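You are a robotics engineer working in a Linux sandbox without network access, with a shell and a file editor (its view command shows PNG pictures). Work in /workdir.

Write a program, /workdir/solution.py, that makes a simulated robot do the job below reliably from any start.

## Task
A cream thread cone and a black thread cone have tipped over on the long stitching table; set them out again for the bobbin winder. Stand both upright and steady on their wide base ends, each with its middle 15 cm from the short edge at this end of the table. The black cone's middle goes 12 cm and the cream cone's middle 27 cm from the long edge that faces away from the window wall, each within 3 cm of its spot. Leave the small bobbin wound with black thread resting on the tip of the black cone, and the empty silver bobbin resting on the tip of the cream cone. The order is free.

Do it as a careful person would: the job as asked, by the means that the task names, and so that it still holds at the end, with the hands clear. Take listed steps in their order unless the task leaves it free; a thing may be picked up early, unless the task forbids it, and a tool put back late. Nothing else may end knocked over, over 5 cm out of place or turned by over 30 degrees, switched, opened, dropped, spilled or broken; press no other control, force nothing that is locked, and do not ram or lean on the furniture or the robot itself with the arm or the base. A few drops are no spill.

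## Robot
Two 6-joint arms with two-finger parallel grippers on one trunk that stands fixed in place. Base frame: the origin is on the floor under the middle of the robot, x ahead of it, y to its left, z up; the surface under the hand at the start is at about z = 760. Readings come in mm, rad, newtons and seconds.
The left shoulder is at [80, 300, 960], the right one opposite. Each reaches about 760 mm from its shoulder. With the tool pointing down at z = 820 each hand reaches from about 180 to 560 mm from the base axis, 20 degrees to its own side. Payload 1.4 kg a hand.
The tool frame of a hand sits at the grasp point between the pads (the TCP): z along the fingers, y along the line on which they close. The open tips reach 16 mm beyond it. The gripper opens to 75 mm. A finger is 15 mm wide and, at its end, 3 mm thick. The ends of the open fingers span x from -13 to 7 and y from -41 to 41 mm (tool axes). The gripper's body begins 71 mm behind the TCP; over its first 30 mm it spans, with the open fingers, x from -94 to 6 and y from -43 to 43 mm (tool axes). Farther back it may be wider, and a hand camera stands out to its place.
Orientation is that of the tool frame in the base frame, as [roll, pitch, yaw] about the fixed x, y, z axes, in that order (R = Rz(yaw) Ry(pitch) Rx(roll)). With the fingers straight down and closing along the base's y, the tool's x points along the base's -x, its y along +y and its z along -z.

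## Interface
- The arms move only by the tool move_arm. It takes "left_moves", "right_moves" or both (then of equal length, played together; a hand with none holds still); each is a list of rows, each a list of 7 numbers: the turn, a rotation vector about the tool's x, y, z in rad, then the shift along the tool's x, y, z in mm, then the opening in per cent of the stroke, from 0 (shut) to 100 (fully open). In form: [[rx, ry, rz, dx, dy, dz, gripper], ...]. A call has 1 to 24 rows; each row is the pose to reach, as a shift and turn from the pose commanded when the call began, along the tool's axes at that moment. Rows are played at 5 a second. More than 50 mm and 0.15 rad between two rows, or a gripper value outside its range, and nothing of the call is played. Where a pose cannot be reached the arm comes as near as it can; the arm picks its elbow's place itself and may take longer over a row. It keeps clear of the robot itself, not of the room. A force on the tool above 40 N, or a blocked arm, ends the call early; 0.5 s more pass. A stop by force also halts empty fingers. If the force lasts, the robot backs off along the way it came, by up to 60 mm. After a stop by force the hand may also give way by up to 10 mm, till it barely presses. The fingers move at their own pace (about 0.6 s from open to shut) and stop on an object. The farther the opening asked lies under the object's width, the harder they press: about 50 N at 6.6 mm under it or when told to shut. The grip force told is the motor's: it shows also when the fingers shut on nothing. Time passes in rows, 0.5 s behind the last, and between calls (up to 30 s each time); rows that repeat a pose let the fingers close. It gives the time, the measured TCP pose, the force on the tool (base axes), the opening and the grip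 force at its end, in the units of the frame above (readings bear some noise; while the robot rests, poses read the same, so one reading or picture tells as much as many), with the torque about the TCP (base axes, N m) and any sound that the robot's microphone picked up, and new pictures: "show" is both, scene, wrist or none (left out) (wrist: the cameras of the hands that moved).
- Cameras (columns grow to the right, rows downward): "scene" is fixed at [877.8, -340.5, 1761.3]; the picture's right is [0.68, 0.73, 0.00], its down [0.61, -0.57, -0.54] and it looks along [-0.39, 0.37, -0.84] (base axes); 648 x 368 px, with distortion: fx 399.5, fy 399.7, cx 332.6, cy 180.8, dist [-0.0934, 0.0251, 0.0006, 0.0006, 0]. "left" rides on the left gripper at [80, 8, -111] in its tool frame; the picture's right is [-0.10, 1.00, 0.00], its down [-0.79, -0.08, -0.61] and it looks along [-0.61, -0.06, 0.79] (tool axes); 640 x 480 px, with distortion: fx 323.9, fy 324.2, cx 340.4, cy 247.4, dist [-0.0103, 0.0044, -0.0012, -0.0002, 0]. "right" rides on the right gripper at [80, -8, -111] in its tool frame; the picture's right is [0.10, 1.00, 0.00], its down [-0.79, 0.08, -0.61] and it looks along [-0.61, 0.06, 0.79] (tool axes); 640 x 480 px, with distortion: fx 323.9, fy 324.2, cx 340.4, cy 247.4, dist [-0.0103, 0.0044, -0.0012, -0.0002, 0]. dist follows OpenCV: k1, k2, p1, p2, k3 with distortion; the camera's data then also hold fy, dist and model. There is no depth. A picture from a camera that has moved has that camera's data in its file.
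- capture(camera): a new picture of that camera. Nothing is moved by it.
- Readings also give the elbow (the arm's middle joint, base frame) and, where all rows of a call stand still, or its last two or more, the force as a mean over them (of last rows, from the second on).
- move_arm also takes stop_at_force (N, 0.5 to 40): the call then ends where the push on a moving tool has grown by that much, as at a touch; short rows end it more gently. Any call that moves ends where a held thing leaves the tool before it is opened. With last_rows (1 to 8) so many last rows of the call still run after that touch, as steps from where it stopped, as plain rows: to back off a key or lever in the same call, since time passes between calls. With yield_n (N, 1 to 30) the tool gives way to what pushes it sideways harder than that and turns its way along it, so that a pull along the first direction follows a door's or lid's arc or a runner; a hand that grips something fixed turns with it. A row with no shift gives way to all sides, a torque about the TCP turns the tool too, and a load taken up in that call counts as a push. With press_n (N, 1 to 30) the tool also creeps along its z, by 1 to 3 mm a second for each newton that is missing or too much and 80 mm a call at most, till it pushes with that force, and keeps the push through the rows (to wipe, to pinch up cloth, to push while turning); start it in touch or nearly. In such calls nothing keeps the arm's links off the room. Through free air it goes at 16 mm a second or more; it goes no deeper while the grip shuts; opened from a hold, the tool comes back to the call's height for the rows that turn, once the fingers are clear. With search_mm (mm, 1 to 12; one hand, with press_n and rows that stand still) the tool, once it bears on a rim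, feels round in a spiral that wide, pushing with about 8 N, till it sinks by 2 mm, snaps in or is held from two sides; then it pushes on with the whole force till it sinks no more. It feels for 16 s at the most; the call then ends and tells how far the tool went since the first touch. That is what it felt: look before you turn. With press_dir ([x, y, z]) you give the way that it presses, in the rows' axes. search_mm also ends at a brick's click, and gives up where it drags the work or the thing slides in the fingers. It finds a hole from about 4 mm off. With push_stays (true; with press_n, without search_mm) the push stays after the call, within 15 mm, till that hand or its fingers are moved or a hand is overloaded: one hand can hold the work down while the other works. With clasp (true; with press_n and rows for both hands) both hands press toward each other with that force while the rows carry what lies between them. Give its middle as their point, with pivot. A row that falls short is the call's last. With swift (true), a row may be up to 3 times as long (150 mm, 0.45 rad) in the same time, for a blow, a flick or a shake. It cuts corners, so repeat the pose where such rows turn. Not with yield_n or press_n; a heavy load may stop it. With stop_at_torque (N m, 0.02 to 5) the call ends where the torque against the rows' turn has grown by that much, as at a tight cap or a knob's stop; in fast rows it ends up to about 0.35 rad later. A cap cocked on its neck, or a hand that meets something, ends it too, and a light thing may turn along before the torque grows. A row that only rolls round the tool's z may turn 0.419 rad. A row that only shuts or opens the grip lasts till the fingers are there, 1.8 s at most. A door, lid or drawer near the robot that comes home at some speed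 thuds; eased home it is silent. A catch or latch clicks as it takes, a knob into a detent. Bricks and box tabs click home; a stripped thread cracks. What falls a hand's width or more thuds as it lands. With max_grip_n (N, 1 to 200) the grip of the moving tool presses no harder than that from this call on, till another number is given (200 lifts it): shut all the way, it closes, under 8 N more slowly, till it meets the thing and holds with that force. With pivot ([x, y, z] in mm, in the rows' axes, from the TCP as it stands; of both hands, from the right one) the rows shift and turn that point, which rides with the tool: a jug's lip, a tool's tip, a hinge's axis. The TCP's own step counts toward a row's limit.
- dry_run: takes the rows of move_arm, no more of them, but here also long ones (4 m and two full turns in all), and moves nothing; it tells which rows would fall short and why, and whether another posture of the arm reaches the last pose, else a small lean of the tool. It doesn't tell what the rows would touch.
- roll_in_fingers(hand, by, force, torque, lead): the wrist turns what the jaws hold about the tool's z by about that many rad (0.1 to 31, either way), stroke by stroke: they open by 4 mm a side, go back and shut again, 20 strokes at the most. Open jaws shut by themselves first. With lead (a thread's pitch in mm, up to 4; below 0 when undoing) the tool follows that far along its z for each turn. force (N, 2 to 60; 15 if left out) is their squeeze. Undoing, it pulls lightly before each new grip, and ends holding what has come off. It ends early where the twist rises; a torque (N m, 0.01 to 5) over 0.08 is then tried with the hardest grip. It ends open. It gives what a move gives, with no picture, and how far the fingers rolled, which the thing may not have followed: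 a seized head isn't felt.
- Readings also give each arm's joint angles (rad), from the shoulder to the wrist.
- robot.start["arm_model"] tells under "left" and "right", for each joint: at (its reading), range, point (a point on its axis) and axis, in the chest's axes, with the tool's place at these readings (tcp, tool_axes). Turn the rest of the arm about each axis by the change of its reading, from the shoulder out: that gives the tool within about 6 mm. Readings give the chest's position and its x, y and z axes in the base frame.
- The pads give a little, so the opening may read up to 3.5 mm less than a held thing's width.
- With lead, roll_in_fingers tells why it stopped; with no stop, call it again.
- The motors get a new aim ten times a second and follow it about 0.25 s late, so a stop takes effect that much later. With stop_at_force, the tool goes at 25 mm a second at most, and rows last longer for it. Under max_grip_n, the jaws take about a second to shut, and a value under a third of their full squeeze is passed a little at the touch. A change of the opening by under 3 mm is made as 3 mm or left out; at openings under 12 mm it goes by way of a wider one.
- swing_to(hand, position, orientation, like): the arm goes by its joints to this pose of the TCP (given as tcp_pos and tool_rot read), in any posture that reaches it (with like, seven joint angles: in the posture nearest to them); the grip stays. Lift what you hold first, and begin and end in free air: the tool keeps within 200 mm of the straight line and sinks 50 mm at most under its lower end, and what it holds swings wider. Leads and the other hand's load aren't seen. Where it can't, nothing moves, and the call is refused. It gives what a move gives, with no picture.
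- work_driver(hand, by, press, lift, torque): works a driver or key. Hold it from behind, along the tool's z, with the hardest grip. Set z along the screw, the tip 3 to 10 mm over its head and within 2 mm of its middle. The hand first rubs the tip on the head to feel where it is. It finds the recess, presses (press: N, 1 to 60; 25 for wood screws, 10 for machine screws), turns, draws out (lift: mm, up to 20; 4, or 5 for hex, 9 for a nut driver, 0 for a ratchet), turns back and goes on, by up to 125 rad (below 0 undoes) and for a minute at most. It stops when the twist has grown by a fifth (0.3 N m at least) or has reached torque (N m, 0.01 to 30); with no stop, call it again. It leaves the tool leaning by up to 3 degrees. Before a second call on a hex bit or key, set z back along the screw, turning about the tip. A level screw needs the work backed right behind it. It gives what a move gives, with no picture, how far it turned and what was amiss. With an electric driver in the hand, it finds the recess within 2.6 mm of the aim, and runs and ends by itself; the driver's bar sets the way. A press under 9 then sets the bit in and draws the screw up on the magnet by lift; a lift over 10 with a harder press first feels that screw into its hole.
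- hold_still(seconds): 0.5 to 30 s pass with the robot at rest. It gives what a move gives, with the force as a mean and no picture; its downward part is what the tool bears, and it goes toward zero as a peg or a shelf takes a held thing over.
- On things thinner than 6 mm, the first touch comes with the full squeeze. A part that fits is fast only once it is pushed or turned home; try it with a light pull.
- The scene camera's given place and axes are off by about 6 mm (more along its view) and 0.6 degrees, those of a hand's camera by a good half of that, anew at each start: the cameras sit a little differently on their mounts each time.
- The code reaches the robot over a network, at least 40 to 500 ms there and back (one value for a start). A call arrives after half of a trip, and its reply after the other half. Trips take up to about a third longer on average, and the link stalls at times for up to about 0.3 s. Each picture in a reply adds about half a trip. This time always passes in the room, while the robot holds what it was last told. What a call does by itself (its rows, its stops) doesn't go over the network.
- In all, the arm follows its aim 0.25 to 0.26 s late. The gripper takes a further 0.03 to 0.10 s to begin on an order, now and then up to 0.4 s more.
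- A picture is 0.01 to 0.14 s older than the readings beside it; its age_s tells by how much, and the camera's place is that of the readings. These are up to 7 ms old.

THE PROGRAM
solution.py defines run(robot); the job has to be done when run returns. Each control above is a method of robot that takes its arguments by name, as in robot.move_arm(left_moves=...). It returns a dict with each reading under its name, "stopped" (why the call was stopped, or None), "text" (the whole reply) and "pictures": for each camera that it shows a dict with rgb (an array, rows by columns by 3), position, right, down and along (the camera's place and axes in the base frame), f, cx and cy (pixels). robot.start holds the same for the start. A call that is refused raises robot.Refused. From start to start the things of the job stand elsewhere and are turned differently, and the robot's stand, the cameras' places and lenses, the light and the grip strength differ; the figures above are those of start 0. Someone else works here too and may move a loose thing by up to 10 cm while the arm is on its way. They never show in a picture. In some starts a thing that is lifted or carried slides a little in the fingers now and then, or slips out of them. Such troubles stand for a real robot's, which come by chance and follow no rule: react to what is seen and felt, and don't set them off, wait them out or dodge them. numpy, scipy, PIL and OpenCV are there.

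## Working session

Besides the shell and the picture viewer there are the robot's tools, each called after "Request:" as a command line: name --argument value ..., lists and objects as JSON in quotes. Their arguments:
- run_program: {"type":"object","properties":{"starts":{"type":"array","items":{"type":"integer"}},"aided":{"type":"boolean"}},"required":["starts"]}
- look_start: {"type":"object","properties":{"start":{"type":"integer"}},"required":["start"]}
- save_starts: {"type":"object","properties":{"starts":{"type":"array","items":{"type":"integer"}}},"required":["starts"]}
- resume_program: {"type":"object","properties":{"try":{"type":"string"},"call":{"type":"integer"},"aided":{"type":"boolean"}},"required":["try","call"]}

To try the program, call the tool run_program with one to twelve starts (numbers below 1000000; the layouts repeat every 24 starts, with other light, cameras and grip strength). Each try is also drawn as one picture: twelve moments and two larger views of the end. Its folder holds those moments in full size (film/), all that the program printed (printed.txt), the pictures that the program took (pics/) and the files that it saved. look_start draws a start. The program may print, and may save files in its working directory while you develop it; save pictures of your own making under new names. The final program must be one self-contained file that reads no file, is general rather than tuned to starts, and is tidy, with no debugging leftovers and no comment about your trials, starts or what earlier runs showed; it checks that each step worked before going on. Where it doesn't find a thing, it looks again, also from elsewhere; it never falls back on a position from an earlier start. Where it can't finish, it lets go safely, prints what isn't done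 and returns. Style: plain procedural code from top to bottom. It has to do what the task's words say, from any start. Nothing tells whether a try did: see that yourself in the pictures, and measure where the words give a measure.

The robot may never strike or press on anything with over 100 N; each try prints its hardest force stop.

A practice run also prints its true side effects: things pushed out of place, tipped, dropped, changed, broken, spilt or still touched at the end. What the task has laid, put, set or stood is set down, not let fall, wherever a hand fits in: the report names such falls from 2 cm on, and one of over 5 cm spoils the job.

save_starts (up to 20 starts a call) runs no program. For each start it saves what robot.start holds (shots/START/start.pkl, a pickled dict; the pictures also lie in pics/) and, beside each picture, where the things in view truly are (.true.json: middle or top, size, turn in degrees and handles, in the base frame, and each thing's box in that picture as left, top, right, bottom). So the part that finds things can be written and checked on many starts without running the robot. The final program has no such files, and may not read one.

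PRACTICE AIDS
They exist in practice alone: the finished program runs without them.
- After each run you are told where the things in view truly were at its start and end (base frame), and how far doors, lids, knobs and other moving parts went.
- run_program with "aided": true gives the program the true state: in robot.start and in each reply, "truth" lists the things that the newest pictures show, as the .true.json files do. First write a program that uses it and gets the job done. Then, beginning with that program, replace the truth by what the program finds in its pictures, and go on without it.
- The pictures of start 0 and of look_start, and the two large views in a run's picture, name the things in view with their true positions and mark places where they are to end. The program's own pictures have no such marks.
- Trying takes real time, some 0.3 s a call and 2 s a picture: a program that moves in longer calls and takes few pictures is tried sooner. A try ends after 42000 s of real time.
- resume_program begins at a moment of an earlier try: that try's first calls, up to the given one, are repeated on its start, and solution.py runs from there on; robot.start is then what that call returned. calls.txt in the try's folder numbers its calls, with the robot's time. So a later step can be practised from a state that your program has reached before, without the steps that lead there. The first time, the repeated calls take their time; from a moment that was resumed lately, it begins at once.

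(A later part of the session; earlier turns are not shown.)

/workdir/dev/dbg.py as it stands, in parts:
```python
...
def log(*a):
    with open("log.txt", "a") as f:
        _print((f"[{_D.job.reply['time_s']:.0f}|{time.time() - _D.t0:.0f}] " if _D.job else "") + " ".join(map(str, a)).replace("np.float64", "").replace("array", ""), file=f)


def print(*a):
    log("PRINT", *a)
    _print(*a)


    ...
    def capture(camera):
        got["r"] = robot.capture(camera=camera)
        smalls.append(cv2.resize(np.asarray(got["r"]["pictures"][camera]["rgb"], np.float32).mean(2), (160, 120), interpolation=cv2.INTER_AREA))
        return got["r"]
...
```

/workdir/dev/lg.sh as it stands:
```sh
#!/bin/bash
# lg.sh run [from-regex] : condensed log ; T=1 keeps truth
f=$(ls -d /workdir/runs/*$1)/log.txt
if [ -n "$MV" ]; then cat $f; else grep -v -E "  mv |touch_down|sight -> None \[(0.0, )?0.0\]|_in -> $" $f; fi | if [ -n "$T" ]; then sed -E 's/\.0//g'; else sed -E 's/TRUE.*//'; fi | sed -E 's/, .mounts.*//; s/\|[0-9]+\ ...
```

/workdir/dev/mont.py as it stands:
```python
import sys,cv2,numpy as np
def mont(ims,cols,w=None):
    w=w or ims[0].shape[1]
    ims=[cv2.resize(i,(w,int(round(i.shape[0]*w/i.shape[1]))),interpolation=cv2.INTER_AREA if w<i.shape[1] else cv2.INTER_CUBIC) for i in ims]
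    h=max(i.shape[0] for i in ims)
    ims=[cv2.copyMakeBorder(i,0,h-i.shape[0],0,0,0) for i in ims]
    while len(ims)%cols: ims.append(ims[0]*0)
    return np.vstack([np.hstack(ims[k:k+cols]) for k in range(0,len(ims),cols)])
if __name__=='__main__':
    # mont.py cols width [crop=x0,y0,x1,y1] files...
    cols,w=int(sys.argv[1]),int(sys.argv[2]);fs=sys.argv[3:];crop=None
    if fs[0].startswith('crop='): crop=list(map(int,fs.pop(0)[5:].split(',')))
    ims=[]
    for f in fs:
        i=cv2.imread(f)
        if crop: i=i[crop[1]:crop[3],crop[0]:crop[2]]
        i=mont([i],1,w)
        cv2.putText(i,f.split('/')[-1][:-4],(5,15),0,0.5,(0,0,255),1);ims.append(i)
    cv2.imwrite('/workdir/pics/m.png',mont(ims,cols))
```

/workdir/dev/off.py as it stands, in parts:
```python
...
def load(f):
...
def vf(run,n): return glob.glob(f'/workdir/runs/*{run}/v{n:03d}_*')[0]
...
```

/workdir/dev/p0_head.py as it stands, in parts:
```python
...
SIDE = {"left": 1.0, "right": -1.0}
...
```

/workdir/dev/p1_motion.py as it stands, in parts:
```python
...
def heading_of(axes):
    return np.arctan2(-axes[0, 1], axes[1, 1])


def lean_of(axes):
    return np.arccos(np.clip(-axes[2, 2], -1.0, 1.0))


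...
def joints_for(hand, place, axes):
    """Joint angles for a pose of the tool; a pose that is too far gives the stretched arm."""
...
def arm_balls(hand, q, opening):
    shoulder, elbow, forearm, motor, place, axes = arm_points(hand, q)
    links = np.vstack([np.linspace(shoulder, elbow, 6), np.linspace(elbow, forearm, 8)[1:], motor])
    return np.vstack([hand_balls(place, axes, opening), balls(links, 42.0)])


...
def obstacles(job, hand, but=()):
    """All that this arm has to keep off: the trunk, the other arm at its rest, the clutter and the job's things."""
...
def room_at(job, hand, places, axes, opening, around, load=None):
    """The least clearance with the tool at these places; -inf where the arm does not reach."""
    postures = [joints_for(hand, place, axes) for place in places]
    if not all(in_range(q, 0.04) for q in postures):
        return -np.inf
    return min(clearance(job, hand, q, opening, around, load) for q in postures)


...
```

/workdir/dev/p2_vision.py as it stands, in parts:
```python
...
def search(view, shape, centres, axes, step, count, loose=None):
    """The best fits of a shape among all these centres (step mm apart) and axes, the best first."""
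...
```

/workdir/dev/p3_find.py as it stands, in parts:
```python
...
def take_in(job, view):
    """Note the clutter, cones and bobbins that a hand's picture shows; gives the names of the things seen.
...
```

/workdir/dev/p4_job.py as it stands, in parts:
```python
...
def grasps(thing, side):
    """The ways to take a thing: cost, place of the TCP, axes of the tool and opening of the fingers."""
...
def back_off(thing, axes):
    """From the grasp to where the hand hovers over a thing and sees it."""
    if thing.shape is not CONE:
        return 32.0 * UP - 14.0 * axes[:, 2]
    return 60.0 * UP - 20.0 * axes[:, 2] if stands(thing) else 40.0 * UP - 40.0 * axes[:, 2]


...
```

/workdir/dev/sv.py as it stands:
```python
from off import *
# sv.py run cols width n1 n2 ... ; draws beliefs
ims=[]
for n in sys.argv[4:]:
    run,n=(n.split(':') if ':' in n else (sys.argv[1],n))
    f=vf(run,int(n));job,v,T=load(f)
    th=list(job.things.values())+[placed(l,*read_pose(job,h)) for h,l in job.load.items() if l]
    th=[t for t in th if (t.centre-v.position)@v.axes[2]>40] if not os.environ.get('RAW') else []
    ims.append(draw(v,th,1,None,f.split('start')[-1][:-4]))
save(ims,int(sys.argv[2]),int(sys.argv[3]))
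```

```bash
cd /workdir/dev; python3 - <<'E'
import glob,re
for f in sorted(glob.glob('/workdir/runs/0[12]*/log.txt')):
    if f.split('/')[3]<'016': continue
    L=open(f).read().split('\n');seq=[];nm=None
    for i,l in enumerate(L):
        if 'pick_up ===' in l: nm=l.split()[3]
        if 'reach_round ->' in l:
            ax=[int(x) for x in re.search(r'ax \[([^\]]*)\]',l).group(1).split()]
            seq.append(('S' if ax[2]<-80 and ax[0]<10 else 'L') if nm in('black','cream') else 'b')
        if 'PRINT' in l and ('left the tool' in l or 'slipped' in l): seq[-1]+='!'
    s=' '.join(seq)
    if 'S' in s or '!' in s: print(f.split('/')[3],s)
E
T=1 MV=1 W=215 ./lg.sh 021_start172 2>/dev/null | awk '/^.177. check_load/{f=1} f' | grep -v -E "sight|touch_down|_in ->|take_in" | sed -E 's/; empty.*//; s/F \[[^]]*\]//' | head -60 | grep -v -E "LOOK.*(hover|reach)" 
```

```text
016_start98 b L L! S S b b! b! b
017_start107 L! b L L! S L b b S S
018_start120 b L! L S S b S
018_start121 L L! L! L b b b b
018_start125 b L L S b b S b S S S S S
018_start126 b! L! L L S b b
019_start135 L L S b b
019_start136 L L b b S S
019_start138 L L S b b b
020_start145 L L! L b
020_start161 b L b L S S b b
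021_start145 L! L L b b b
021_start172 L L S! S! S b b
021_start174 L b L! S L! L b b
[177] check_load -> ('(00 [11.8 -0.  57.8] ax [-24   2 -97])', [(0.21), (0.43), (0.23)])
[177] carry -> aside [ 494.7 -275.6  844.2] head -3 lean 13
[180]       mv right 1 at [ 494.  -274.6  895.1] defl [ 1.7  0.5 23.1]  q2 1.38 op 20.2 39.3 
[181]       mv right 1 at [ 496.4 -273.5  894.3] defl [ 4.2  1.9 28.3]  q2 1.38 op 20.2 39.9 
[181] let_go === right
[182]       mv right 1 at [ 496.2 -274.1  896.4] defl [-0.2 -0.6  2.1]  q2 1.38 op 20.2 39.7 
[183]       mv right 2 at [ 496.3 -273.8  896.4] defl [-0.1 -0.3  2.1]  q2 1.38 op 74.6 0.1 
[186]       mv right 1 at [ 497.  -273.9  980.6] defl [ 0.1 -0.1  2.5]  q2 15 op 74.6 0.1 
[186] attend_to === black
[186] pick_up === black ['spot', 'aside']
[186] plan_grasp -> black ['spot', 'aside'] right cost -0.89 [ 499.5 -272.5  857.6] head -28 lean 15 op 75 room 41
[189]       mv right 7 at [ 484.5 -263.6  895.3] defl [-0.4 -0.4 -6.9]  q2 1.40 op 74.6 0.1 
[189] plan_grasp -> black ['spot', 'aside'] right cost -0.97 [ 494.2 -266.9  846.9] head -28 lean 15 op 75 room 41
[196]       mv right 4 at [ 489.2 -264.7  925. ] defl [-1.1  0.4  1. ]  q2 1.29 op 74.6 0 
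[200]       mv right 1 at [ 493.8 -269.3  881.7] defl [1.8 2.7 7.7]  q2 1.40 op 74.6 0 
[203]       mv right 1 at [ 491.6 -269.4  845.2] defl [ 1.5 -0.4  6.2]  q2 1.50 op 74.6 0.1 
[203] reach_round -> (00 [ 6.1  1.5 18.5] ax [-18  -2 -98])
[206]       mv right 1 at [ 492.2 -269.8  845.3] defl [ 0.6 -0.4  0.1]  q2 1.50 op 74.6 0 
[207]       mv right 2 at [ 491.2 -269.1  844.3] defl [-0.4  0.3 -0.9]  q2 1.51 op 51.7 37.8 
[210]       mv right 1 at [ 490.1 -268.8  881.9] defl [ -3.2   0.2 -14.3]  q2 1.40 op 51.7 37.8 
[210]   LOOK 32 right check_load [11] TRUE thread [405, -126, 822] 0; thread [488, -271, 859] 1
[210] check_load -> ('(00 [ 3.   0.7 18.5] ax [-17  -2 -99])', [(0.71)])
[215]       mv right 18 at [ 497.7 -239.3  930.4] defl [ 0.   0.  -0.1]  q2 1.34 op 0 16.1 
[215] PRINT Setback: the right arm stopped: stopped in row 5 (right hand): the held thing left the tool; the commanded pose is now the measured one.
[215] recover === 
[215] attend_to === black
[215] hunt === black
[218]       mv right 9 at [ 454.1 -251.2  927.8] defl [ 1.7  0.7 -4. ]  q2 1.50 op 75 0.1 
[218]   LOOK 33 right hunt [2] TRUE thread [405, -126, 822] 0; thread [495, -274, 822] 0
[218] pick_up === black ['spot', 'aside']
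[218] plan_grasp -> black ['spot', 'aside'] right cost -0.95 [ 500.6 -272.7  851.3] head 12 lean 15 op 75 room 41
[226]       mv right 5 at [ 485.7 -277.1  901.1] defl [-2.4  1.1  3.1]  q2 1.42 op 75 0.1 
[226] plan_grasp -> black ['spot', 'aside'] right cost -0.98 [ 498.  -274.7  848.1] head 12 lean 15 op 75 room 41
[234]       mv right 4 at [ 494.2 -275.6  928.9] defl [ 0.7 -0.7  3.7]  q2 1.28 op 75 0.1 
[237]       mv right 1 at [ 496.5 -273.9  884.1] defl [ 0.8 -2.   6.5]  q2 1.39 op 75 0.1 
[240]       mv right 1 at [ 495.8 -272.   846.4] defl [ 1.8 -1.9  6.2]  q2 1.49 op 75 0.1 
[240] reach_round -> (00 [ 4.7  0.5 19.6] ax [-19   3 -98])
[242]       mv right 1 at [ 496.  -272.2  846.7] defl [ 0.2 -0.2  0.3]  q2 1.49 op 75 0.1 
[244]       mv right 2 at [ 496.  -272.4  846.6] defl [ 0.2 -0.4  0.2]  q2 1.49 op 51.9 37.8 
[247]       mv right 1 at [ 493.6 -272.3  883.9] defl [ -4.4  -0.  -14.6]  q2 1.38 op 51.9 37.5 
[247]   LOOK 38 right check_load [3] TRUE thread [405, -126, 822] 0; thread [492, -275, 859] 1
[247] check_load -> ('(00 [ 3.9 -0.4 20.1] ax [-20   3 -98])', [(0.68)])
[253]       mv right 18 at [391.6  34.9 884.6] defl [-0.8 -0.9 -0.6]  q2 13 op 51.9 37.5 
[253]   LOOK 39 right check_load [3] TRUE thread [405, -126, 822] 0; thread [395, 19, 858] 5
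[253] check_load -> ('(00 [ 4.5 -0.5 19.7] ax [-19   3 -98])', [(0.69)])
[253] carry -> spot [392.8  34.9 843. ] head 4 lean 12
[257]       mv right 1 at [392.4  33.6 850.5] defl [ 0.5  1.2 18. ]  q2 1.14 op 51.9 37.2 
[258]       mv right 1 at [391.9  33.5 850. ] defl [ 0.8  0.2 23.5]  q2 1.16 op 51.9 37 
[258]   LOOK 40 scene align_with_scene [] TRUE thread [405, -126, 822] 0; thread [394, 18, 825] 4
[258] align_with_scene -> (True, 'shift', ([10. , 37.5,  0. ]), 'corner', ([248.6, 169. , 760. ]), {'black': ([ -7.3, -15.5])})
[261]       mv right 1 at [390.4  31.7 883.3] defl [ -2.8  -3.  -14. ]  q2 14 op 51.9 37.6 
[264]       mv right 4 at [398.9  48.1 884.2] defl [ 0.2 -1.6 -0.6]  q2 0.89 op 51.9 37 
```

Request:
run_program --starts '[168,170,171,176,178,179,183,184,187,188,190,191]' --aided true

```text
start 168: the program ran to its end; ended at 374 s after 268 calls; force stops 0; side effects: none; picture: runs/022_start168/film.png
truly, at the start (base frame, mm): thread cone middle [633.0, -50.0, 787.0], turned -90.0 degrees; thread cone middle [634.0, 65.0, 787.0], turned -90.0 degrees; empty bobbin middle [517.0, -350.0, 766.0], turned -13.0 degrees; bobbin middle [395.0, -58.0, 765.0], turned 120.0 degrees
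truly, at the end (base frame, mm): thread cone middle [402.0, -131.0, 822.0], turned -138.0 degrees; thread cone middle [408.0, 19.0, 822.0], turned -21.0 degrees; empty bobbin middle [403.0, -131.0, 891.0], turned 44.0 degrees; bobbin middle [408.0, 21.0, 890.0], turned 95.0 degrees
Setback: the empty bobbin is not where it was.
Setback: the empty bobbin is not where it was.
Setback: the empty bobbin is not where it was.
Setback: the empty bobbin is not where it was.
Setback: the empty bobbin is not where it was.
Setback: the empty bobbin is not where it was.
Setback: the empty bobbin is not where it was.

start 170: the program ran to its end; ended at 443 s after 249 calls; force stops 0; side effects: none; picture: runs/022_start170/film.png
truly, at the start (base frame, mm): thread cone middle [633.0, -50.0, 787.0], turned -90.0 degrees; thread cone middle [634.0, 65.0, 787.0], turned -90.0 degrees; empty bobbin middle [290.0, -307.0, 766.0], turned -96.0 degrees; bobbin middle [330.0, -45.0, 765.0], turned -3.0 degrees; thread cone middle [657.0, -290.0, 822.0], turned 29.0 degrees; thread cone middle [737.0, -290.0, 822.0], turned 12.0 degrees
truly, at the end (base frame, mm): thread cone middle [414.0, -120.0, 822.0], turned -138.0 degrees; thread cone middle [402.0, 26.0, 822.0], turned -15.0 degrees; empty bobbin middle [418.0, -119.0, 891.0], turned -49.0 degrees; bobbin middle [403.0, 26.0, 890.0], turned -25.0 degrees; thread cone middle [657.0, -290.0, 822.0], turned 29.0 degrees
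Setback: the empty bobbin is not where it was.

start 171: the program ran to its end; ended at 307 s after 217 calls; force stops 0; side effects: none; picture: runs/022_start171/film.png
truly, at the start (base frame, mm): thread cone middle [633.0, -50.0, 787.0], turned -90.0 degrees; thread cone middle [634.0, 65.0, 787.0], turned -90.0 degrees; empty bobbin middle [519.0, -267.0, 766.0], turned -122.0 degrees; bobbin middle [280.0, 125.0, 765.0], turned -97.0 degrees; thread cone middle [744.0, -290.0, 822.0], turned 29.0 degrees; thread cone middle [824.0, -290.0, 822.0], turned 12.0 degrees
truly, at the end (base frame, mm): thread cone middle [403.0, -138.0, 822.0], turned -135.0 degrees; thread cone middle [400.0, 23.0, 822.0], turned -68.0 degrees; empty bobbin middle [405.0, -138.0, 891.0], turned -130.0 degrees; bobbin middle [402.0, 25.0, 890.0], turned -155.0 degrees
Setback: the black cone stands 25 mm off its spot.

start 176: the program ran to its end; ended at 365 s after 276 calls; force stops 0; side effects: bobbin tipped; picture: runs/022_start176/film.png
truly, at the start (base frame, mm): thread cone middle [633.0, 0.0, 787.0], turned -90.0 degrees; thread cone middle [634.0, 115.0, 787.0], turned -90.0 degrees; empty bobbin middle [406.0, -239.0, 766.0], turned 70.0 degrees; bobbin middle [319.0, -9.0, 765.0], turned 68.0 degrees; thread cone middle [670.0, -240.0, 822.0], turned 29.0 degrees; thread cone middle [750.0, -240.0, 822.0], turned 12.0 degrees
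truly, at the end (base frame, mm): thread cone middle [403.0, -83.0, 822.0], turned -134.0 degrees; thread cone middle [411.0, 65.0, 822.0], turned -13.0 degrees; empty bobbin middle [407.0, -83.0, 891.0], turned 53.0 degrees; bobbin middle [412.0, 64.0, 890.0], turned -26.0 degrees; thread cone middle [670.0, -240.0, 822.0], turned 29.0 degrees
Setback: the wound bobbin does not rest on the tip.

start 178: the program ran to its end; ended at 296 s after 187 calls; force stops 0; side effects: none; picture: runs/022_start178/film.png
truly, at the start (base frame, mm): thread cone middle [683.0, 0.0, 787.0], turned -90.0 degrees; thread cone middle [684.0, 115.0, 787.0], turned -90.0 degrees; empty bobbin middle [623.0, -82.0, 766.0], turned -25.0 degrees; bobbin middle [514.0, 167.0, 765.0], turned 100.0 degrees
truly, at the end (base frame, mm): thread cone middle [683.0, 0.0, 787.0], turned -90.0 degrees; thread cone middle [454.0, 76.0, 822.0], turned -8.0 degrees; empty bobbin middle [497.0, -236.0, 766.0], turned -50.0 degrees; bobbin middle [453.0, 75.0, 890.0], turned 74.0 degrees
Setback: there is no room to take the cream cone.
Setback: there is no room to take the cream cone.
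Setback: there is no room to take the cream cone.
Setback: there is no room to take the cream cone.
Setback: there is no room to take the cream cone.
Setback: there is no room to take the cream cone.
Setback: there is no room to take the cream cone.
Setback: there is no room to take the cream cone.
Not done: the cream cone is not in its place.
Not done: the empty bobbin is not in its place.

start 179: the program ran to its end; ended at 300 s after 216 calls; force stops 0; side effects: none; picture: runs/022_start179/film.png
truly, at the start (base frame, mm): thread cone middle [633.0, -100.0, 787.0], turned -90.0 degrees; thread cone middle [634.0, 15.0, 787.0], turned -90.0 degrees; empty bobbin middle [478.0, -255.0, 766.0], turned 98.0 degrees; bobbin middle [273.0, 70.0, 765.0], turned -109.0 degrees; thread cone middle [742.0, -340.0, 822.0], turned 29.0 degrees; thread cone middle [822.0, -340.0, 822.0], turned 12.0 degrees
truly, at the end (base frame, mm): thread cone middle [403.0, -173.0, 822.0], turned -136.0 degrees; thread cone middle [389.0, -26.0, 822.0], turned -20.0 degrees; empty bobbin middle [405.0, -173.0, 891.0], turned 82.0 degrees; bobbin middle [387.0, -23.0, 890.0], turned 120.0 degrees

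start 183: the program ran to its end; ended at 365 s after 232 calls; force stops 0; side effects: none; picture: runs/022_start183/film.png
truly, at the start (base frame, mm): thread cone middle [633.0, -50.0, 787.0], turned -90.0 degrees; thread cone middle [634.0, 65.0, 787.0], turned -90.0 degrees; empty bobbin middle [585.0, -298.0, 766.0], turned -25.0 degrees; bobbin middle [552.0, 66.0, 765.0], turned 109.0 degrees
truly, at the end (base frame, mm): thread cone middle [387.0, -128.0, 822.0], turned -177.0 degrees; thread cone middle [406.0, 20.0, 822.0], turned -12.0 degrees; empty bobbin middle [392.0, -128.0, 891.0], turned -9.0 degrees; bobbin middle [409.0, 19.0, 890.0], turned 125.0 degrees
Setback: the cream cone stands 18 mm off its spot.

start 184: the program ran to its end; ended at 246 s after 186 calls; force stops 0; side effects: none; picture: runs/022_start184/film.png
truly, at the start (base frame, mm): thread cone middle [633.0, -102.0, 787.0], turned -91.0 degrees; thread cone middle [634.0, 17.0, 787.0], turned -90.0 degrees; empty bobbin middle [590.0, -161.0, 766.0], turned 26.0 degrees; bobbin middle [612.0, 50.0, 765.0], turned 65.0 degrees
truly, at the end (base frame, mm): thread cone middle [395.0, -175.0, 822.0], turned -147.0 degrees; thread cone middle [406.0, -19.0, 822.0], turned -15.0 degrees; empty bobbin middle [398.0, -173.0, 891.0], turned 11.0 degrees; bobbin middle [408.0, -19.0, 890.0], turned 72.0 degrees

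start 187: the program ran to its end; ended at 298 s after 215 calls; force stops 0; side effects: none; picture: runs/022_start187/film.png
truly, at the start (base frame, mm): thread cone middle [633.0, -100.0, 787.0], turned -90.0 degrees; thread cone middle [634.0, 15.0, 787.0], turned -90.0 degrees; empty bobbin middle [591.0, -360.0, 766.0], turned -99.0 degrees; bobbin middle [623.0, -39.0, 765.0], turned -129.0 degrees
truly, at the end (base frame, mm): thread cone middle [398.0, -181.0, 822.0], turned -142.0 degrees; thread cone middle [397.0, -21.0, 822.0], turned -19.0 degrees; empty bobbin middle [400.0, -179.0, 891.0], turned -107.0 degrees; bobbin middle [398.0, -18.0, 890.0], turned -145.0 degrees

start 188: the program ran to its end; ended at 305 s after 219 calls; force stops 0; side effects: none; picture: runs/022_start188/film.png
truly, at the start (base frame, mm): thread cone middle [633.0, -50.0, 787.0], turned -90.0 degrees; thread cone middle [634.0, 65.0, 787.0], turned -90.0 degrees; empty bobbin middle [343.0, -306.0, 766.0], turned 28.0 degrees; bobbin middle [294.0, 122.0, 765.0], turned 30.0 degrees; thread cone middle [754.0, -290.0, 822.0], turned 29.0 degrees; thread cone middle [834.0, -290.0, 822.0], turned 12.0 degrees
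truly, at the end (base frame, mm): thread cone middle [394.0, -132.0, 822.0], turned -130.0 degrees; thread cone middle [403.0, 33.0, 822.0], turned -16.0 degrees; empty bobbin middle [396.0, -131.0, 891.0], turned 13.0 degrees; bobbin middle [403.0, 32.0, 890.0], turned -41.0 degrees
Setback: the wound bobbin is not where it was.

start 190: the program ran to its end; ended at 367 s after 242 calls; force stops 0; side effects: none; picture: runs/022_start190/film.png
truly, at the start (base frame, mm): thread cone middle [633.0, -100.0, 787.0], turned -90.0 degrees; thread cone middle [634.0, 15.0, 787.0], turned -90.0 degrees; empty bobbin middle [423.0, -357.0, 766.0], turned 151.0 degrees; bobbin middle [307.0, -61.0, 765.0], turned -163.0 degrees; thread cone middle [699.0, -340.0, 822.0], turned 29.0 degrees; thread cone middle [779.0, -340.0, 822.0], turned 12.0 degrees
truly, at the end (base frame, mm): thread cone middle [407.0, -164.0, 822.0], turned -148.0 degrees; thread cone middle [406.0, -20.0, 822.0], turned -134.0 degrees; empty bobbin middle [410.0, -164.0, 891.0], turned 143.0 degrees; bobbin middle [408.0, -20.0, 890.0], turned 141.0 degrees

start 191: the program ran to its end; ended at 236 s after 179 calls; force stops 0; side effects: none; picture: runs/022_start191/film.png
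truly, at the start (base frame, mm): thread cone middle [583.0, 0.0, 787.0], turned -90.0 degrees; thread cone middle [584.0, 115.0, 787.0], turned -90.0 degrees; empty bobbin middle [502.0, -23.0, 766.0], turned 174.0 degrees; bobbin middle [268.0, 154.0, 765.0], turned 30.0 degrees; thread cone middle [757.0, -240.0, 822.0], turned 29.0 degrees
truly, at the end (base frame, mm): thread cone middle [350.0, -76.0, 822.0], turned -121.0 degrees; thread cone middle [353.0, 79.0, 822.0], turned -15.0 degrees; empty bobbin middle [351.0, -75.0, 891.0], turned 167.0 degrees; bobbin middle [353.0, 79.0, 890.0], turned -35.0 degrees
```

```bash
cd /workdir/dev; T=1 W=200 ./lg.sh 022_start178 2>/dev/null | grep -v -E "check_load|sight|reach_round|let_go" | sed -E 's/TRUE.*//' | head -75
```

```text
[6]   LOOK 0 scene find_table [] 
[6] table_in -> (([283.9, 211.3, 760. ]), (-0.6261364845374799))
[10]   LOOK 1 right survey [1] 
[10] cones_in -> (0.66 [719.9 122.7 786.2] ax [-98  11 -14])black (0.51 [694.3  -6.8 789.4] ax [-99  12 -10])cream (0.52 [801.2  13.1 784.2] ax [ 92  30 -24])None
[10] bobbins_in -> (0.70 [624.4 -80.5 768.5] ax [  1   0 100])
[10] take_in -> (['black', 'cream', 'wound'], 'clutter', 0
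[19]   LOOK 2 right survey [1] 
[19] cones_in -> (0.60 [716.8  11.9 778.2] ax [-99   4 -10])cream (0.48 [835.8  31.9 777.1] ax [ 92  38 -11])None
[19] bobbins_in -> (0.78 [623.7 -77.1 775.8] ax [  3  -2 100]) (0.66 [544.3 202.  768.8] ax [  0   0 100])
[19] take_in -> (['cream', 'wound', 'empty'], 'clutter', 3
[27]   LOOK 3 right survey [1] 
[27] cones_in -> (0.68 [703.1  13.4 794.3] ax [-100    2  -10])cream (0.59 [812.9  35.9 787.5] ax [ 88  43 -22])None (0.54 [ 859.6 -242.3  821.3] ax [ -2  -7 100])None
[27] bobbins_in -> (0.74 [624.  -73.9 781. ] ax [  1  -3 100])
[27] take_in -> (['cream', 'wound'], 'clutter', 5
[27] attend_to === black
[27] pick_up === black ['spot']
[27] plan_grasp -> black ['spot'] left cost -1.82 [706.1 124.3 790.8] head -9 lean 48 op 75 room 11
[41]   LOOK 4 left hover_over [4] 
[41] cones_in -> (0.58 [678.7 114.3 780.9] ax [-100   -1   -5])black
[41] take_in -> (['black'], 'clutter', 14
[41] plan_grasp -> black ['spot'] left cost -3.56 [664.7 114.1 783.1] head 1 lean 45 op 75 room 21
[47]   LOOK 5 left hover_over [20] 
[66] carry -> spot [433.9  96.9 836.4] head 59 lean 49
[70]   LOOK 10 scene align_with_scene [] 
[70] align_with_scene -> (True, 'shift', ([ 19.5, -20.2,   0. ]), 'corner', ([303.4, 191.1, 760. ]), {'black': ([-21.6,  21.2])})
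[75] carry -> spot [453.1  76.6 836.9] head 67 lean 49
[79]   LOOK 12 scene align_with_scene [] 
[79] align_with_scene -> (True, 'shift', ([ 20.3, -23.1,   0. ]), 'corner', ([304.3, 188.3, 760. ]), {'black': ([-0.8,  3.6])})
[85] check_cone === black left
[85]   LOOK 13 left check_cone [4] 
[85] check_spot === black 17
[89]   LOOK 14 scene align_with_scene [] 
[89] align_with_scene -> (True, 'shift', ([ 15.6, -12.9,   0. ]), 'corner', ([299.5, 198.4, 760. ]), {'black': ([ 2.3, -1.1])})
[89] attend_to === cream
[89] pick_up === cream ['spot']
[89] PRINT Setback: there is no room to take the cream cone.
[89] recover === 
[89] attend_to === cream
[89] hunt === cream
[95]   LOOK 15 right hunt [3] 
[95] cones_in -> (0.66 [679.7   9.9 796.7] ax [-100    1   -9])cream (0.63 [ 834.6 -234.2  814.9] ax [ -5  -6 100])None (0.45 [796.2  28.4 790.6] ax [ 96  27 -10])None
[95] take_in -> (['cream'], 'clutter', 8
[95] hunt === wound
[101]   LOOK 16 right hunt [1] 
[101] cones_in -> (0.64 [701.9   8.  786.5] ax [-99   4 -11])cream (0.55 [ 851.4 -248.8  819.6] ax [ -7  -5 100])None (0.56 [811.   27.2 779.1] ax [ 89  38 -25])None
[101] bobbins_in -> (0.79 [620.4 -76.4 777.3] ax [  2  -2 100])
[101] take_in -> (['cream', 'wound'], 'clutter', 8
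[101] pick_up === cream ['spot', 'aside']
[101] PRINT Setback: there is no room to take the cream cone.
[101] recover === 
[101] attend_to === cream
[101] hunt === cream
[108]   LOOK 17 right hunt [1] 
[108] cones_in -> (0.64 [679.4   8.5 797.6] ax [-100    1   -9])cream (0.61 [ 834.3 -235.2  816.1] ax [ -6  -6 100])None (0.53 [790.8  18.6 783.2] ax [ 97  13 -23])None
[108] take_in -> (['cream'], 'clutter', 8
[108] hunt === wound
[115]   LOOK 18 right hunt [5] 
[115] cones_in -> (0.65 [702.2   8.2 786.5] ax [-99   4 -11])cream (0.53 [ 855.9 -249.5  817.5] ax [ -6  -5 100])None (0.59 [819.   34.5 771.9] ax [ 89  39 -24])None
[115] bobbins_in -> (0.78 [620.9 -76.2 776.9] ax [  1  -3 100])
[115] take_in -> (['cream', 'wound'], 'clutter', 8
[115] pick_up === cream ['spot', 'aside']
[115] PRINT Setback: there is no room to take the cream cone.
[115] recover === 
[115] attend_to === cream
[115] hunt === cream
[122]   LOOK 19 right hunt [2] 
[122] cones_in -> (0.65 [679.2   9.1 797.6] ax [-100    1   -9])cream (0.63 [ 834.6 -234.6  815.9] ax [ -5  -6 100])None (0.48 [792.9  27.6 791.9] ax [96 26 -8])None
[122] take_in -> (['cream'], 'clutter', 9
[122] hunt === wound
[127]   LOOK 20 right hunt [1] 
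[127] cones_in -> (0.65 [701.8   8.  787.2] ax [-99   4 -11])cream (0.57 [819.4  31.7 775.1] ax [ 91  35 -21])None (0.52 [ 854.9 -248.9  818.5] ax [ -7  -5 100])None
[127] bobbins_in -> (0.79 [621.3 -76.2 776.7] ax [  1  -3 100])
[127] take_in -> (['cream', 'wound'], 'clutter', 7
[127] pick_up === cream ['spot', 'aside']
[127] PRINT Setback: there is no room to take the cream cone.
```

```bash
cd /workdir/dev; T=1 MV=1 W=230 ./lg.sh 022_start176 2>/dev/null | grep -B42 -A22 "does not rest" | sed -E 's/TRUE thread[^;]*; /TRUE /; s/empty  \[[^;]*; //; s/F \[[^]]*\]//; s/(bobbin [^;]*);.*/\1/' | grep -v touch_down
```

```text
[204] carry -> tip [398.8  64.7 909.6] head -4 lean 24
[204]   LOOK 36 right check_load [4] TRUE thread [411, 64, 822] 0; bobbin [402, 71, 933] 1
[204] check_load -> ('(00 [ 0.6  0.1 13.4] ax [-40   3 -92])', [(0.56)])
[204] sight -> (0.55 [413.4  57.1 820.9] ax [  0   1 100]) moved [ 6.8 -6.8 -6. ]
[204] place_over_tip -> (None, ([ 10.5,  -7. , -44.4]))
[208]       mv right 1 at [408.7  56.1 911.6] defl [-1.4 -0.4 -5. ]  q2 0.91 op 22.7 19 
[208]       mv right 1 at [409.   57.9 911.7] defl [-1.1 -2.8 -6.3]  q2 0.91 op 22.7 19.2 
[208]   LOOK 37 right check_load [2] TRUE thread [411, 64, 822] 0; bobbin [411, 63, 899] 1
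[208] check_load -> ('(00 [ 1.2  0.1 12.5] ax [-40   2 -92])', [(0.56)])
[208] sight -> (0.48 [413.9  58.1 821.6] ax [  2   1 100]) moved [0.5 1.  0.7]
[208] place_over_tip -> (None, ([ 2.1,  1.2, -9.9]))
[210]       mv right 1 at [410.7  58.4 905.1] defl [-0.1  1.2  5. ]  q2 0.91 op 22.7 18.7 
[211]       mv right 1 at [410.4  60.4 908.4] defl [-1.3  0.6 -2. ]  q2 0.90 op 22.7 19.1 
[212]       mv right 1 at [412.4  59.6 903.1] defl [0.3 2.1 1.4]  q2 0.95 op 22.7 19.6 
[214]       mv right 1 at [411.2  60.6 902.4] defl [ 1.9  2.2 17.3]  q2 0.98 op 22.7 19.1 
[214]       mv right 1 at [411.5  60.1 903.2] defl [ 0.3 -0.5  0.8]  q2 0.98 op 22.7 19.3 
[214]   LOOK 38 right check_load [5] TRUE thread [411, 64, 822] 0; bobbin [414, 66, 891] 2
[214] check_load -> ('(00 [ 0.7  0.4 12.6] ax [-43   1 -90])', [(0.56)])
[214] sight -> (0.53 [414.7  57.9 821.1] ax [  2   1 100]) moved [ 0.8 -0.2 -0.5]
[214] place_over_tip -> ((901.9), ([-1.6, -1.3, -1.3]))
[214] let_go === right
[216]       mv right 1 at [411.8  59.9 903. ] defl [ 0.3 -0.2 -0.2]  q2 0.98 op 22.7 19.3 
[217]       mv right 2 at [413.1  62.4 905.1] defl [1.6 2.3 1.9]  q2 0.97 op 47.8 0.1 
[219]       mv right 1 at [411.6  60.3 943.8] defl [ 0.3 -0.1  1.6]  q2 0.80 op 47.8 0.1 ('EXTRA', {'heard': 'thud'})
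[219] check_bobbin === wound right
[219]   LOOK 39 right check_bobbin [1] TRUE thread [411, 65, 822] 0
[219] sight -> (0.54 [414.3  56.5 821.3] ax [ -1   1 100]) moved [-0.3 -1.4  0.2]
[219] bobbin_on_tip -> None
[225]       mv right 16 at [ 251.5 -224.9  939.9] defl [ 2.6 -0.2 -0.1]  q2 26 op 47.8 0 
[229]       mv left 14 at [386.4  49.2 950.9] defl [-0.5 -0.   2.9]  q2 1.29 op 75.1 0.1 
[229]   LOOK 40 left check_bobbin [2] TRUE thread [411, 65, 822] 0
[229] sight -> (0.59 [412.1  51.2 830.9] ax [ -6   5 100]) moved [-2.6 -6.7  9.8]
[229] bobbin_on_tip -> None
[232]       mv left 7 at [393.3  37.3 950.3] defl [-1.1  1.   2.5]  q2 1.12 op 75.1 0 
[232]   LOOK 41 left check_bobbin [5] TRUE thread [411, 65, 822] 0
[232] sight -> (0.64 [414.1  51.1 829.3] ax [ -6   3 100]) moved [-0.5 -6.8  8.2]
[232] bobbin_on_tip -> None
[237]       mv left 15 at [389.8  72.3 948.6] defl [ 0.8 -1.3 -3.2]  q2 1.41 op 75.1 0 
[237]   LOOK 42 left check_bobbin [2] TRUE thread [411, 65, 822] 0
[237] sight -> (0.61 [413.1  54.9 829.2] ax [ -4   5 100]) moved [-1.6 -3.   8.1]
[237] bobbin_on_tip -> None
[237] PRINT Setback: the wound bobbin does not rest on the tip.
[237] recover === 
[237] attend_to === empty
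[237] pick_up === empty ['tip', 'aside']
[237] plan_grasp -> empty ['tip', 'aside'] right cost -2.33 [ 394.1 -243.7  782.4] head 12 lean 14 op 48 room 38
[242]       mv left 14 at [248.4 301.  940.5] defl [1.9 0.7 0.3]  q2 2.11 op 75.1 0.1 
[246]       mv right 9 at [ 395.6 -244.4  899.9] defl [-3.7  1.   1.8]  q2 1.57 op 74.8 0.1 
[246]   LOOK 43 right hover_over [1] TRUE thread [411, 65, 822] 0; bobbin [408, 182, 765] 180
[246] sight -> (0.58 [399.6 -84.8 820.4] ax [  3   1 100]) moved [-1.2 -3.3 -9.7]
[246] sight -> None [(03), (0.15), (03)]
[246] bobbins_in -> (0.75 [ 397.3 -242.9  774.3] ax [ -2  -1 100])
[246] take_in -> (['empty'], 'clutter', 0
[246] plan_grasp -> empty ['tip', 'aside'] right cost -2.33 [ 395.2 -243.3  785.2] head 12 lean 16 op 48 room 28
[251]       mv right 8 at [ 390.4 -244.7  829. ] defl [-0.3 -0.6 -3.1]  q2 28 op 47.8 0.1 
[251]   LOOK 44 right hover_over [2] TRUE thread [411, 65, 822] 0; bobbin [408, 182, 765] 180
[251] sight -> (0.83 [ 398.7 -241.8  767.7] ax [  5   1 100]) moved [ 1.4  1.1 -6.6]
[254]       mv right 1 at [ 392.8 -242.2  796.9] defl [2.2 0.3 3.2]  q2 2.11 op 47.8 0 
[254]   LOOK 45 right reach_round [2] TRUE thread [411, 65, 822] 0; bobbin [408, 182, 765] 180
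[254] sight -> (0.78 [ 399.7 -240.4  766.6] ax [  6   1 100]) moved [ 1.   1.4 -1.1]
[256]       mv right 1 at [ 393.6 -242.   774.2] defl [ 0.7 -1.2  5. ]  q2 2.12 op 47.8 0.1 
[257]       mv right 1 at [ 393.9 -242.1  773.9] defl [ 1.1 -1.1 10.6]  q2 2.12 op 47.8 0 
[257]   LOOK 46 right reach_round [1] TRUE thread [411, 65, 822] 0; bobbin [408, 182, 765] 180
```

```bash
cd /workdir/dev; export OMP_NUM_THREADS=1 OPENBLAS_NUM_THREADS=1; awk '{ if ($0 ~ / 2(1[1-9])\.[0-9]/) print substr($0,1,260)}' ../runs/022_start176/calls.txt | head -12; head -3 ../runs/022_start176/calls.txt | cut -c1-200; python3 sv.py 022_start176 2 640 38 39
```

```text
146 211.9 s move_arm
147 213.7 s move_arm
148 214.5 s move_arm
149 214.6 s capture
150 214.7 s capture
151 216.2 s move_arm
152 217.3 s move_arm
153 219.3 s move_arm
154 219.4 s capture
155 219.5 s capture
1 3.0 s move_arm
2 6.0 s move_arm
3 6.0 s capture
```

View /workdir/pics/m.png

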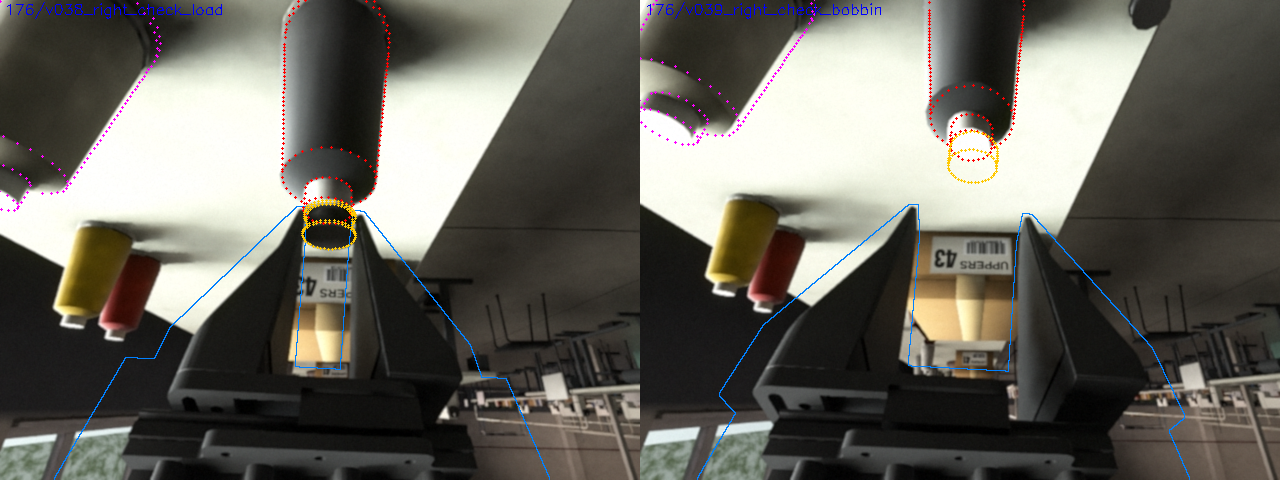

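```bash
cd /workdir; cat > solution.py <<'E'
import numpy as np
def show(robot, tag, r):
    c = robot.capture(camera="right")
    print(tag, r["time_s"], r["right_tcp_pos"], r["right_opening"], r.get("heard"), [(t["name"][:6], t["centre"], t["tilt"]) for t in c["truth"] if "centre" in t and (t["name"] == "bobbin" or "cone" in t["name"] and t["centre"][1] > 0)])
def run(robot):
    show(robot, "start", robot.start)
    r = robot.move_arm(right_moves=[[0, 0, 0, 0, 0, 0, 64.0]] * 2)
    show(robot, "open", r)
    for k in range(3):
        r = robot.hold_still(seconds=0.5)
        show(robot, "wait", r)
E
```

```text
(no output)
```

Request:
resume_program --try "022_start176" --call 151 --aided true

```text
start 176: the program ran to its end; ended at 221 s after 9 calls; force stops 0; side effects: none; picture: runs/023_start176/film.png
truly, at the start (base frame, mm): thread cone middle [633.0, 0.0, 787.0], turned -90.0 degrees; thread cone middle [634.0, 115.0, 787.0], turned -90.0 degrees; empty bobbin middle [406.0, -239.0, 766.0], turned 70.0 degrees; bobbin middle [319.0, -9.0, 765.0], turned 68.0 degrees; thread cone middle [670.0, -240.0, 822.0], turned 29.0 degrees; thread cone middle [750.0, -240.0, 822.0], turned 12.0 degrees
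truly, at the end (base frame, mm): thread cone middle [403.0, -83.0, 822.0], turned -134.0 degrees; third stitching row table top top [2450.0, -100.0, 760.0], turned -180.0 degrees; thread cone middle [411.0, 64.0, 822.0], turned -13.0 degrees; empty bobbin middle [406.0, -239.0, 766.0], turned 70.0 degrees; bobbin middle [413.0, 71.0, 890.0], turned 20.0 degrees; thread cone middle [670.0, -240.0, 822.0], turned 29.0 degrees
start 216.2 [412.0, 59.9, 903.1] 22.7 None [('thread', [411.0, 64.0, 822.0], 0), ('bobbin', [414.0, 66.0, 891.0], 2)]
open 217.5 [413.2, 62.4, 905.1] 47.8 None [('thread', [412.0, 59.0, 825.0], 5), ('bobbin', [415.0, 57.0, 893.0], 5)]
wait 218.7 [413.2, 62.4, 905.1] 47.8 None [('thread', [411.0, 64.0, 822.0], 0), ('bobbin', [413.0, 71.0, 890.0], 0)]
wait 219.8 [413.1, 62.4, 905.1] 47.8 None [('thread', [411.0, 64.0, 822.0], 0), ('bobbin', [413.0, 71.0, 890.0], 0)]
wait 221.0 [413.1, 62.4, 905.0] 47.8 None [('thread', [411.0, 64.0, 822.0], 0), ('bobbin', [413.0, 71.0, 890.0], 0)]
```

```bash
cd /workdir/dev; export OMP_NUM_THREADS=1 OPENBLAS_NUM_THREADS=1; cat > t81.py <<'E'
from off import *
import collections
job,v,T=load(vf('022_start178',16))
take_in(job,v)
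print({k:(t.centre,t.axis) for k,t in job.things.items()}, job.attempts)
name='cream'
for c in (np.array([701.9,8,786.5]),np.array([679.7,9.9,796.7]),np.array([683,0,787.])):
  thing=job.things[name];thing.centre=c
  for hand in SIDE:
    around=obstacles(job,hand,[name]);res=[]
    for cost,place,axes,opening in grasps(thing,0.2):
        way=[place+s*back_off(thing,axes) for s in (0,.4,1)]
        room=room_at(job,hand,way,axes,opening,around)
        q=joints_for(hand,place,axes)
        if room>-np.inf: res.append((room,np.degrees(heading_of(axes)),np.degrees(lean_of(axes)),opening,q[2],q))
    res.sort(key=lambda r:-r[0])
    print(c,hand,len(res))
    for r in res[:3]:
        q=r[-1];body=arm_balls(hand,q,r[3]);d=cdist(body[:,:3],around[:,:3])-body[:,3:]-around[:,3];i,j=np.unravel_index(d.argmin(),d.shape)
        print('   ',np.round(r[:4]),'%.2f'%r[4],'ball',i,'vs',around[j],'%.0f'%d.min())
E
python3 t81.py; for r in ../runs/*start154 ../runs/*start106 ../runs/*start58; do echo $r; grep -E "plan_grasp -> (cream|black)|PRINT" $r/log.txt | cut -c1-130 | head -8; done
```

```text
{'empty': (array([544.3, 202. , 768.8]), array([ 0., -0.,  1.])), 'black': (array([450.5,  75.7, 827.1]), array([0., 0., 1.])), 'cream': (array([701.9,   8. , 786.5]), array([-1. ,  0. , -0.1])), 'wound': (array([620.4, -76.4, 777.3]), array([ 0., -0.,  1.]))} {'black': 1, 'cream': 1, 'wound': 0, 'empty': 0}
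[701.9   8.  786.5] left 0
[701.9   8.  786.5] right 0
[679.7   9.9 796.7] left 6
    [38.  4. 45. 75.] 0.58 ball 27 vs [122. 280. 830.  55.] 41
    [38.  4. 45. 66.] 0.58 ball 27 vs [122. 280. 830.  55.] 41
    [20. -5. 48. 75.] 0.73 ball 26 vs [449.5  75.7 802.1  30. ] 40
[679.7   9.9 796.7] right 4
    [37. -1. 48. 66.] 0.55 ball 15 vs [620.3 -76.3 771.3  14. ] 37
    [34. -1. 48. 75.] 0.55 ball 15 vs [620.3 -76.3 771.3  14. ] 34
    [33.  8. 50. 75.] 0.70 ball 15 vs [620.3 -76.3 771.3  14. ] 34
[683.   0. 787.] left 4
    [25. -5. 48. 75.] 0.61 ball 27 vs [122. 280. 830.  55.] 41
    [25. -5. 48. 66.] 0.61 ball 27 vs [122. 280. 830.  55.] 41
    [ 14. -13.  50.  75.] 0.71 ball 26 vs [449.5  75.7 802.1  30. ] 39
[683.   0. 787.] right 4
    [25. -1. 48. 66.] 0.60 ball 15 vs [620.3 -76.3 771.3  14. ] 25
    [23.  8. 50. 75.] 0.73 ball 15 vs [620.3 -76.3 771.3  14. ] 24
    [23.  8. 50. 66.] 0.73 ball 15 vs [620.3 -76.3 771.3  14. ] 26
../runs/020_start154
[26|74] plan_grasp -> black ['spot'] left cost -2.94 [692.9 128.1 807.5] head -5 lean 48 op 75.0 room 41
[38|100] plan_grasp -> black ['spot'] left cost -3.66 [671.3 119.8 787.1] head 2 lean 45 op 75.0 room 25
[78|180] PRINT Setback: there is no room to take the cream cone.
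[90|210] plan_grasp -> cream ['spot', 'aside'] right cost -2.21 [670.5   3.  806.8] head 9 lean 50 op 75.0 room 37
[97|224] plan_grasp -> cream ['spot', 'aside'] right cost -2.61 [663.1   8.7 803. ] head 10 lean 50 op 75.0 room 33
../runs/014_start106
[23|120] plan_grasp -> cream ['spot'] left cost -2.52 [683.5  12.8 801.8] head -10 lean 50 op 75.0 room 23
[36|183] plan_grasp -> cream ['spot'] left cost -3.19 [665.   -2.5 792.8] head 1 lean 48 op 75.0 room 30
[42|212] plan_grasp -> cream ['spot'] left cost -3.24 [667.4  -2.2 794.2] head 2 lean 48 op 75.0 room 31
[47|239] PRINT Setback: the cream cone is not where it was.
[60|298] plan_grasp -> black ['spot'] left cost -3.39 [681.3 122.8 811.5] head -2 lean 45 op 75.0 room 41
[72|348] plan_grasp -> black ['spot'] left cost -3.61 [664.8 111.6 789.2] head 2 lean 45 op 75.0 room 23
[77|371] plan_grasp -> black ['spot'] left cost -3.62 [666.7 110.4 789.2] head 2 lean 45 op 75.0 room 21
[83|398] PRINT Setback: the black cone is not where it was.
../runs/017_start106
[28|105] plan_grasp -> black ['spot'] left cost -3.24 [686.2 121.1 803.8] head -3 lean 45 op 75.0 room 37
[42|150] plan_grasp -> black ['spot'] left cost -3.62 [665.2 111.5 789.2] head 2 lean 45 op 75.0 room 24
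[90|340] PRINT Setback: there is no room to take the cream cone.
[96|364] plan_grasp -> cream ['spot', 'aside'] right cost -2.49 [664.    9.6 801.9] head 10 lean 50 op 75.0 room 33
[105|393] plan_grasp -> cream ['spot', 'aside'] right cost -2.66 [664.3   5.2 800.8] head 10 lean 50 op 75.0 room 32
../runs/012_start58
```

```bash
cd /workdir/dev; T=1 W=210 ./lg.sh 022_start168 2>/dev/null | grep -B14 -A16 -m2 "is not where" | sed -E 's/TRUE thread[^;]*; thread[^;]*; /TRUE /; s/F \[[^]]*\]//' | grep -v touch_down | head -70
```

```text
[241] check_load -> ('(00 [ 0.9 -0.8 11.9] ax [-27   2 -96])', [(0.58)])
[241] sight -> (0.63 [407.7   0.  823.1] ax [  2   8 100]) moved [-0.6 -0.7 -0. ]
[241] place_over_tip -> ((899.8), ([ 1.2, -1. , -0.7]))
[241] let_go === right
[246] check_bobbin === wound right
[246]   LOOK 42 right check_bobbin [1] TRUE empty  [517, -350, 766] 0; bobbin [408, 21, 890] 0
[246] sight -> (0.51 [408.5  -2.4 824.7] ax [ -1   8 100]) moved [ 0.8 -2.5  1.5]
[246] bobbin_on_tip -> (0.60 [409.1   4.6 891.1] ax [  1   8 100]) off [ 1.1  1.4 -1.6]
[246] attend_to === empty
[246] pick_up === empty ['tip', 'aside']
[246] plan_grasp -> empty ['tip', 'aside'] right cost -1.48 [ 517.3 -350.4  786.8] head -68 lean 32 op 48 room 25
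[252]   LOOK 43 right hover_over [2] TRUE empty  [517, -350, 766] 0; bobbin [408, 21, 890] 0; thread [850, -393, 822] 0
[252] take_in -> ([], 'clutter', 6
[252] sight -> None [(03), (0.27), (0.23)]
[252] PRINT Setback: the empty bobbin is not where it was.
[252] recover === 
[252] attend_to === empty
[252] hunt === empty
[256]   LOOK 44 right hunt [5] TRUE empty  [517, -350, 766] 0; bobbin [408, 21, 890] 0; thread [850, -393, 822] 0
[256] bobbins_in -> (0.79 [ 493.7 -353.9  763.7] ax [  3   4 100])
[256] take_in -> (['empty'], 'clutter', 6
[256] pick_up === empty ['tip', 'aside']
[256] plan_grasp -> empty ['tip', 'aside'] right cost -1.28 [ 492.2 -349.2  773.6] head -68 lean 32 op 48 room 26
[261]   LOOK 45 right hover_over [9] TRUE empty  [517, -350, 766] 0; bobbin [408, 21, 890] 0; thread [850, -393, 822] 0
[261] take_in -> ([], 'clutter', 7
[261] sight -> None [(09), (0.28), (0.28)]
[261] PRINT Setback: the empty bobbin is not where it was.
[261] recover === 
[261] attend_to === empty
[261] hunt === empty
[264]   LOOK 46 right hunt [2] TRUE empty  [517, -350, 766] 0; bobbin [408, 21, 890] 0
[264] bobbins_in -> (0.71 [ 493.9 -351.5  766.5] ax [  3   2 100])
[264] take_in -> (['empty'], 'clutter', 0
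[264] pick_up === empty ['tip', 'aside']
[264] plan_grasp -> empty ['tip', 'aside'] right cost -1.77 [ 492.5 -347.   776.4] head -68 lean 30 op 48 room 23
[268]   LOOK 47 right hover_over [10] TRUE empty  [517, -350, 766] 0; bobbin [408, 21, 890] 0; thread [850, -393, 822] 0
[268] take_in -> ([], 'clutter', 7
[268] sight -> None [(0.25), (0.35), (0.24)]
[268] PRINT Setback: the empty bobbin is not where it was.
[268] recover === 
[268] attend_to === empty
[268] hunt === empty
[272]   LOOK 48 right hunt [1] TRUE empty  [517, -350, 766] 0; bobbin [408, 21, 890] 0
```

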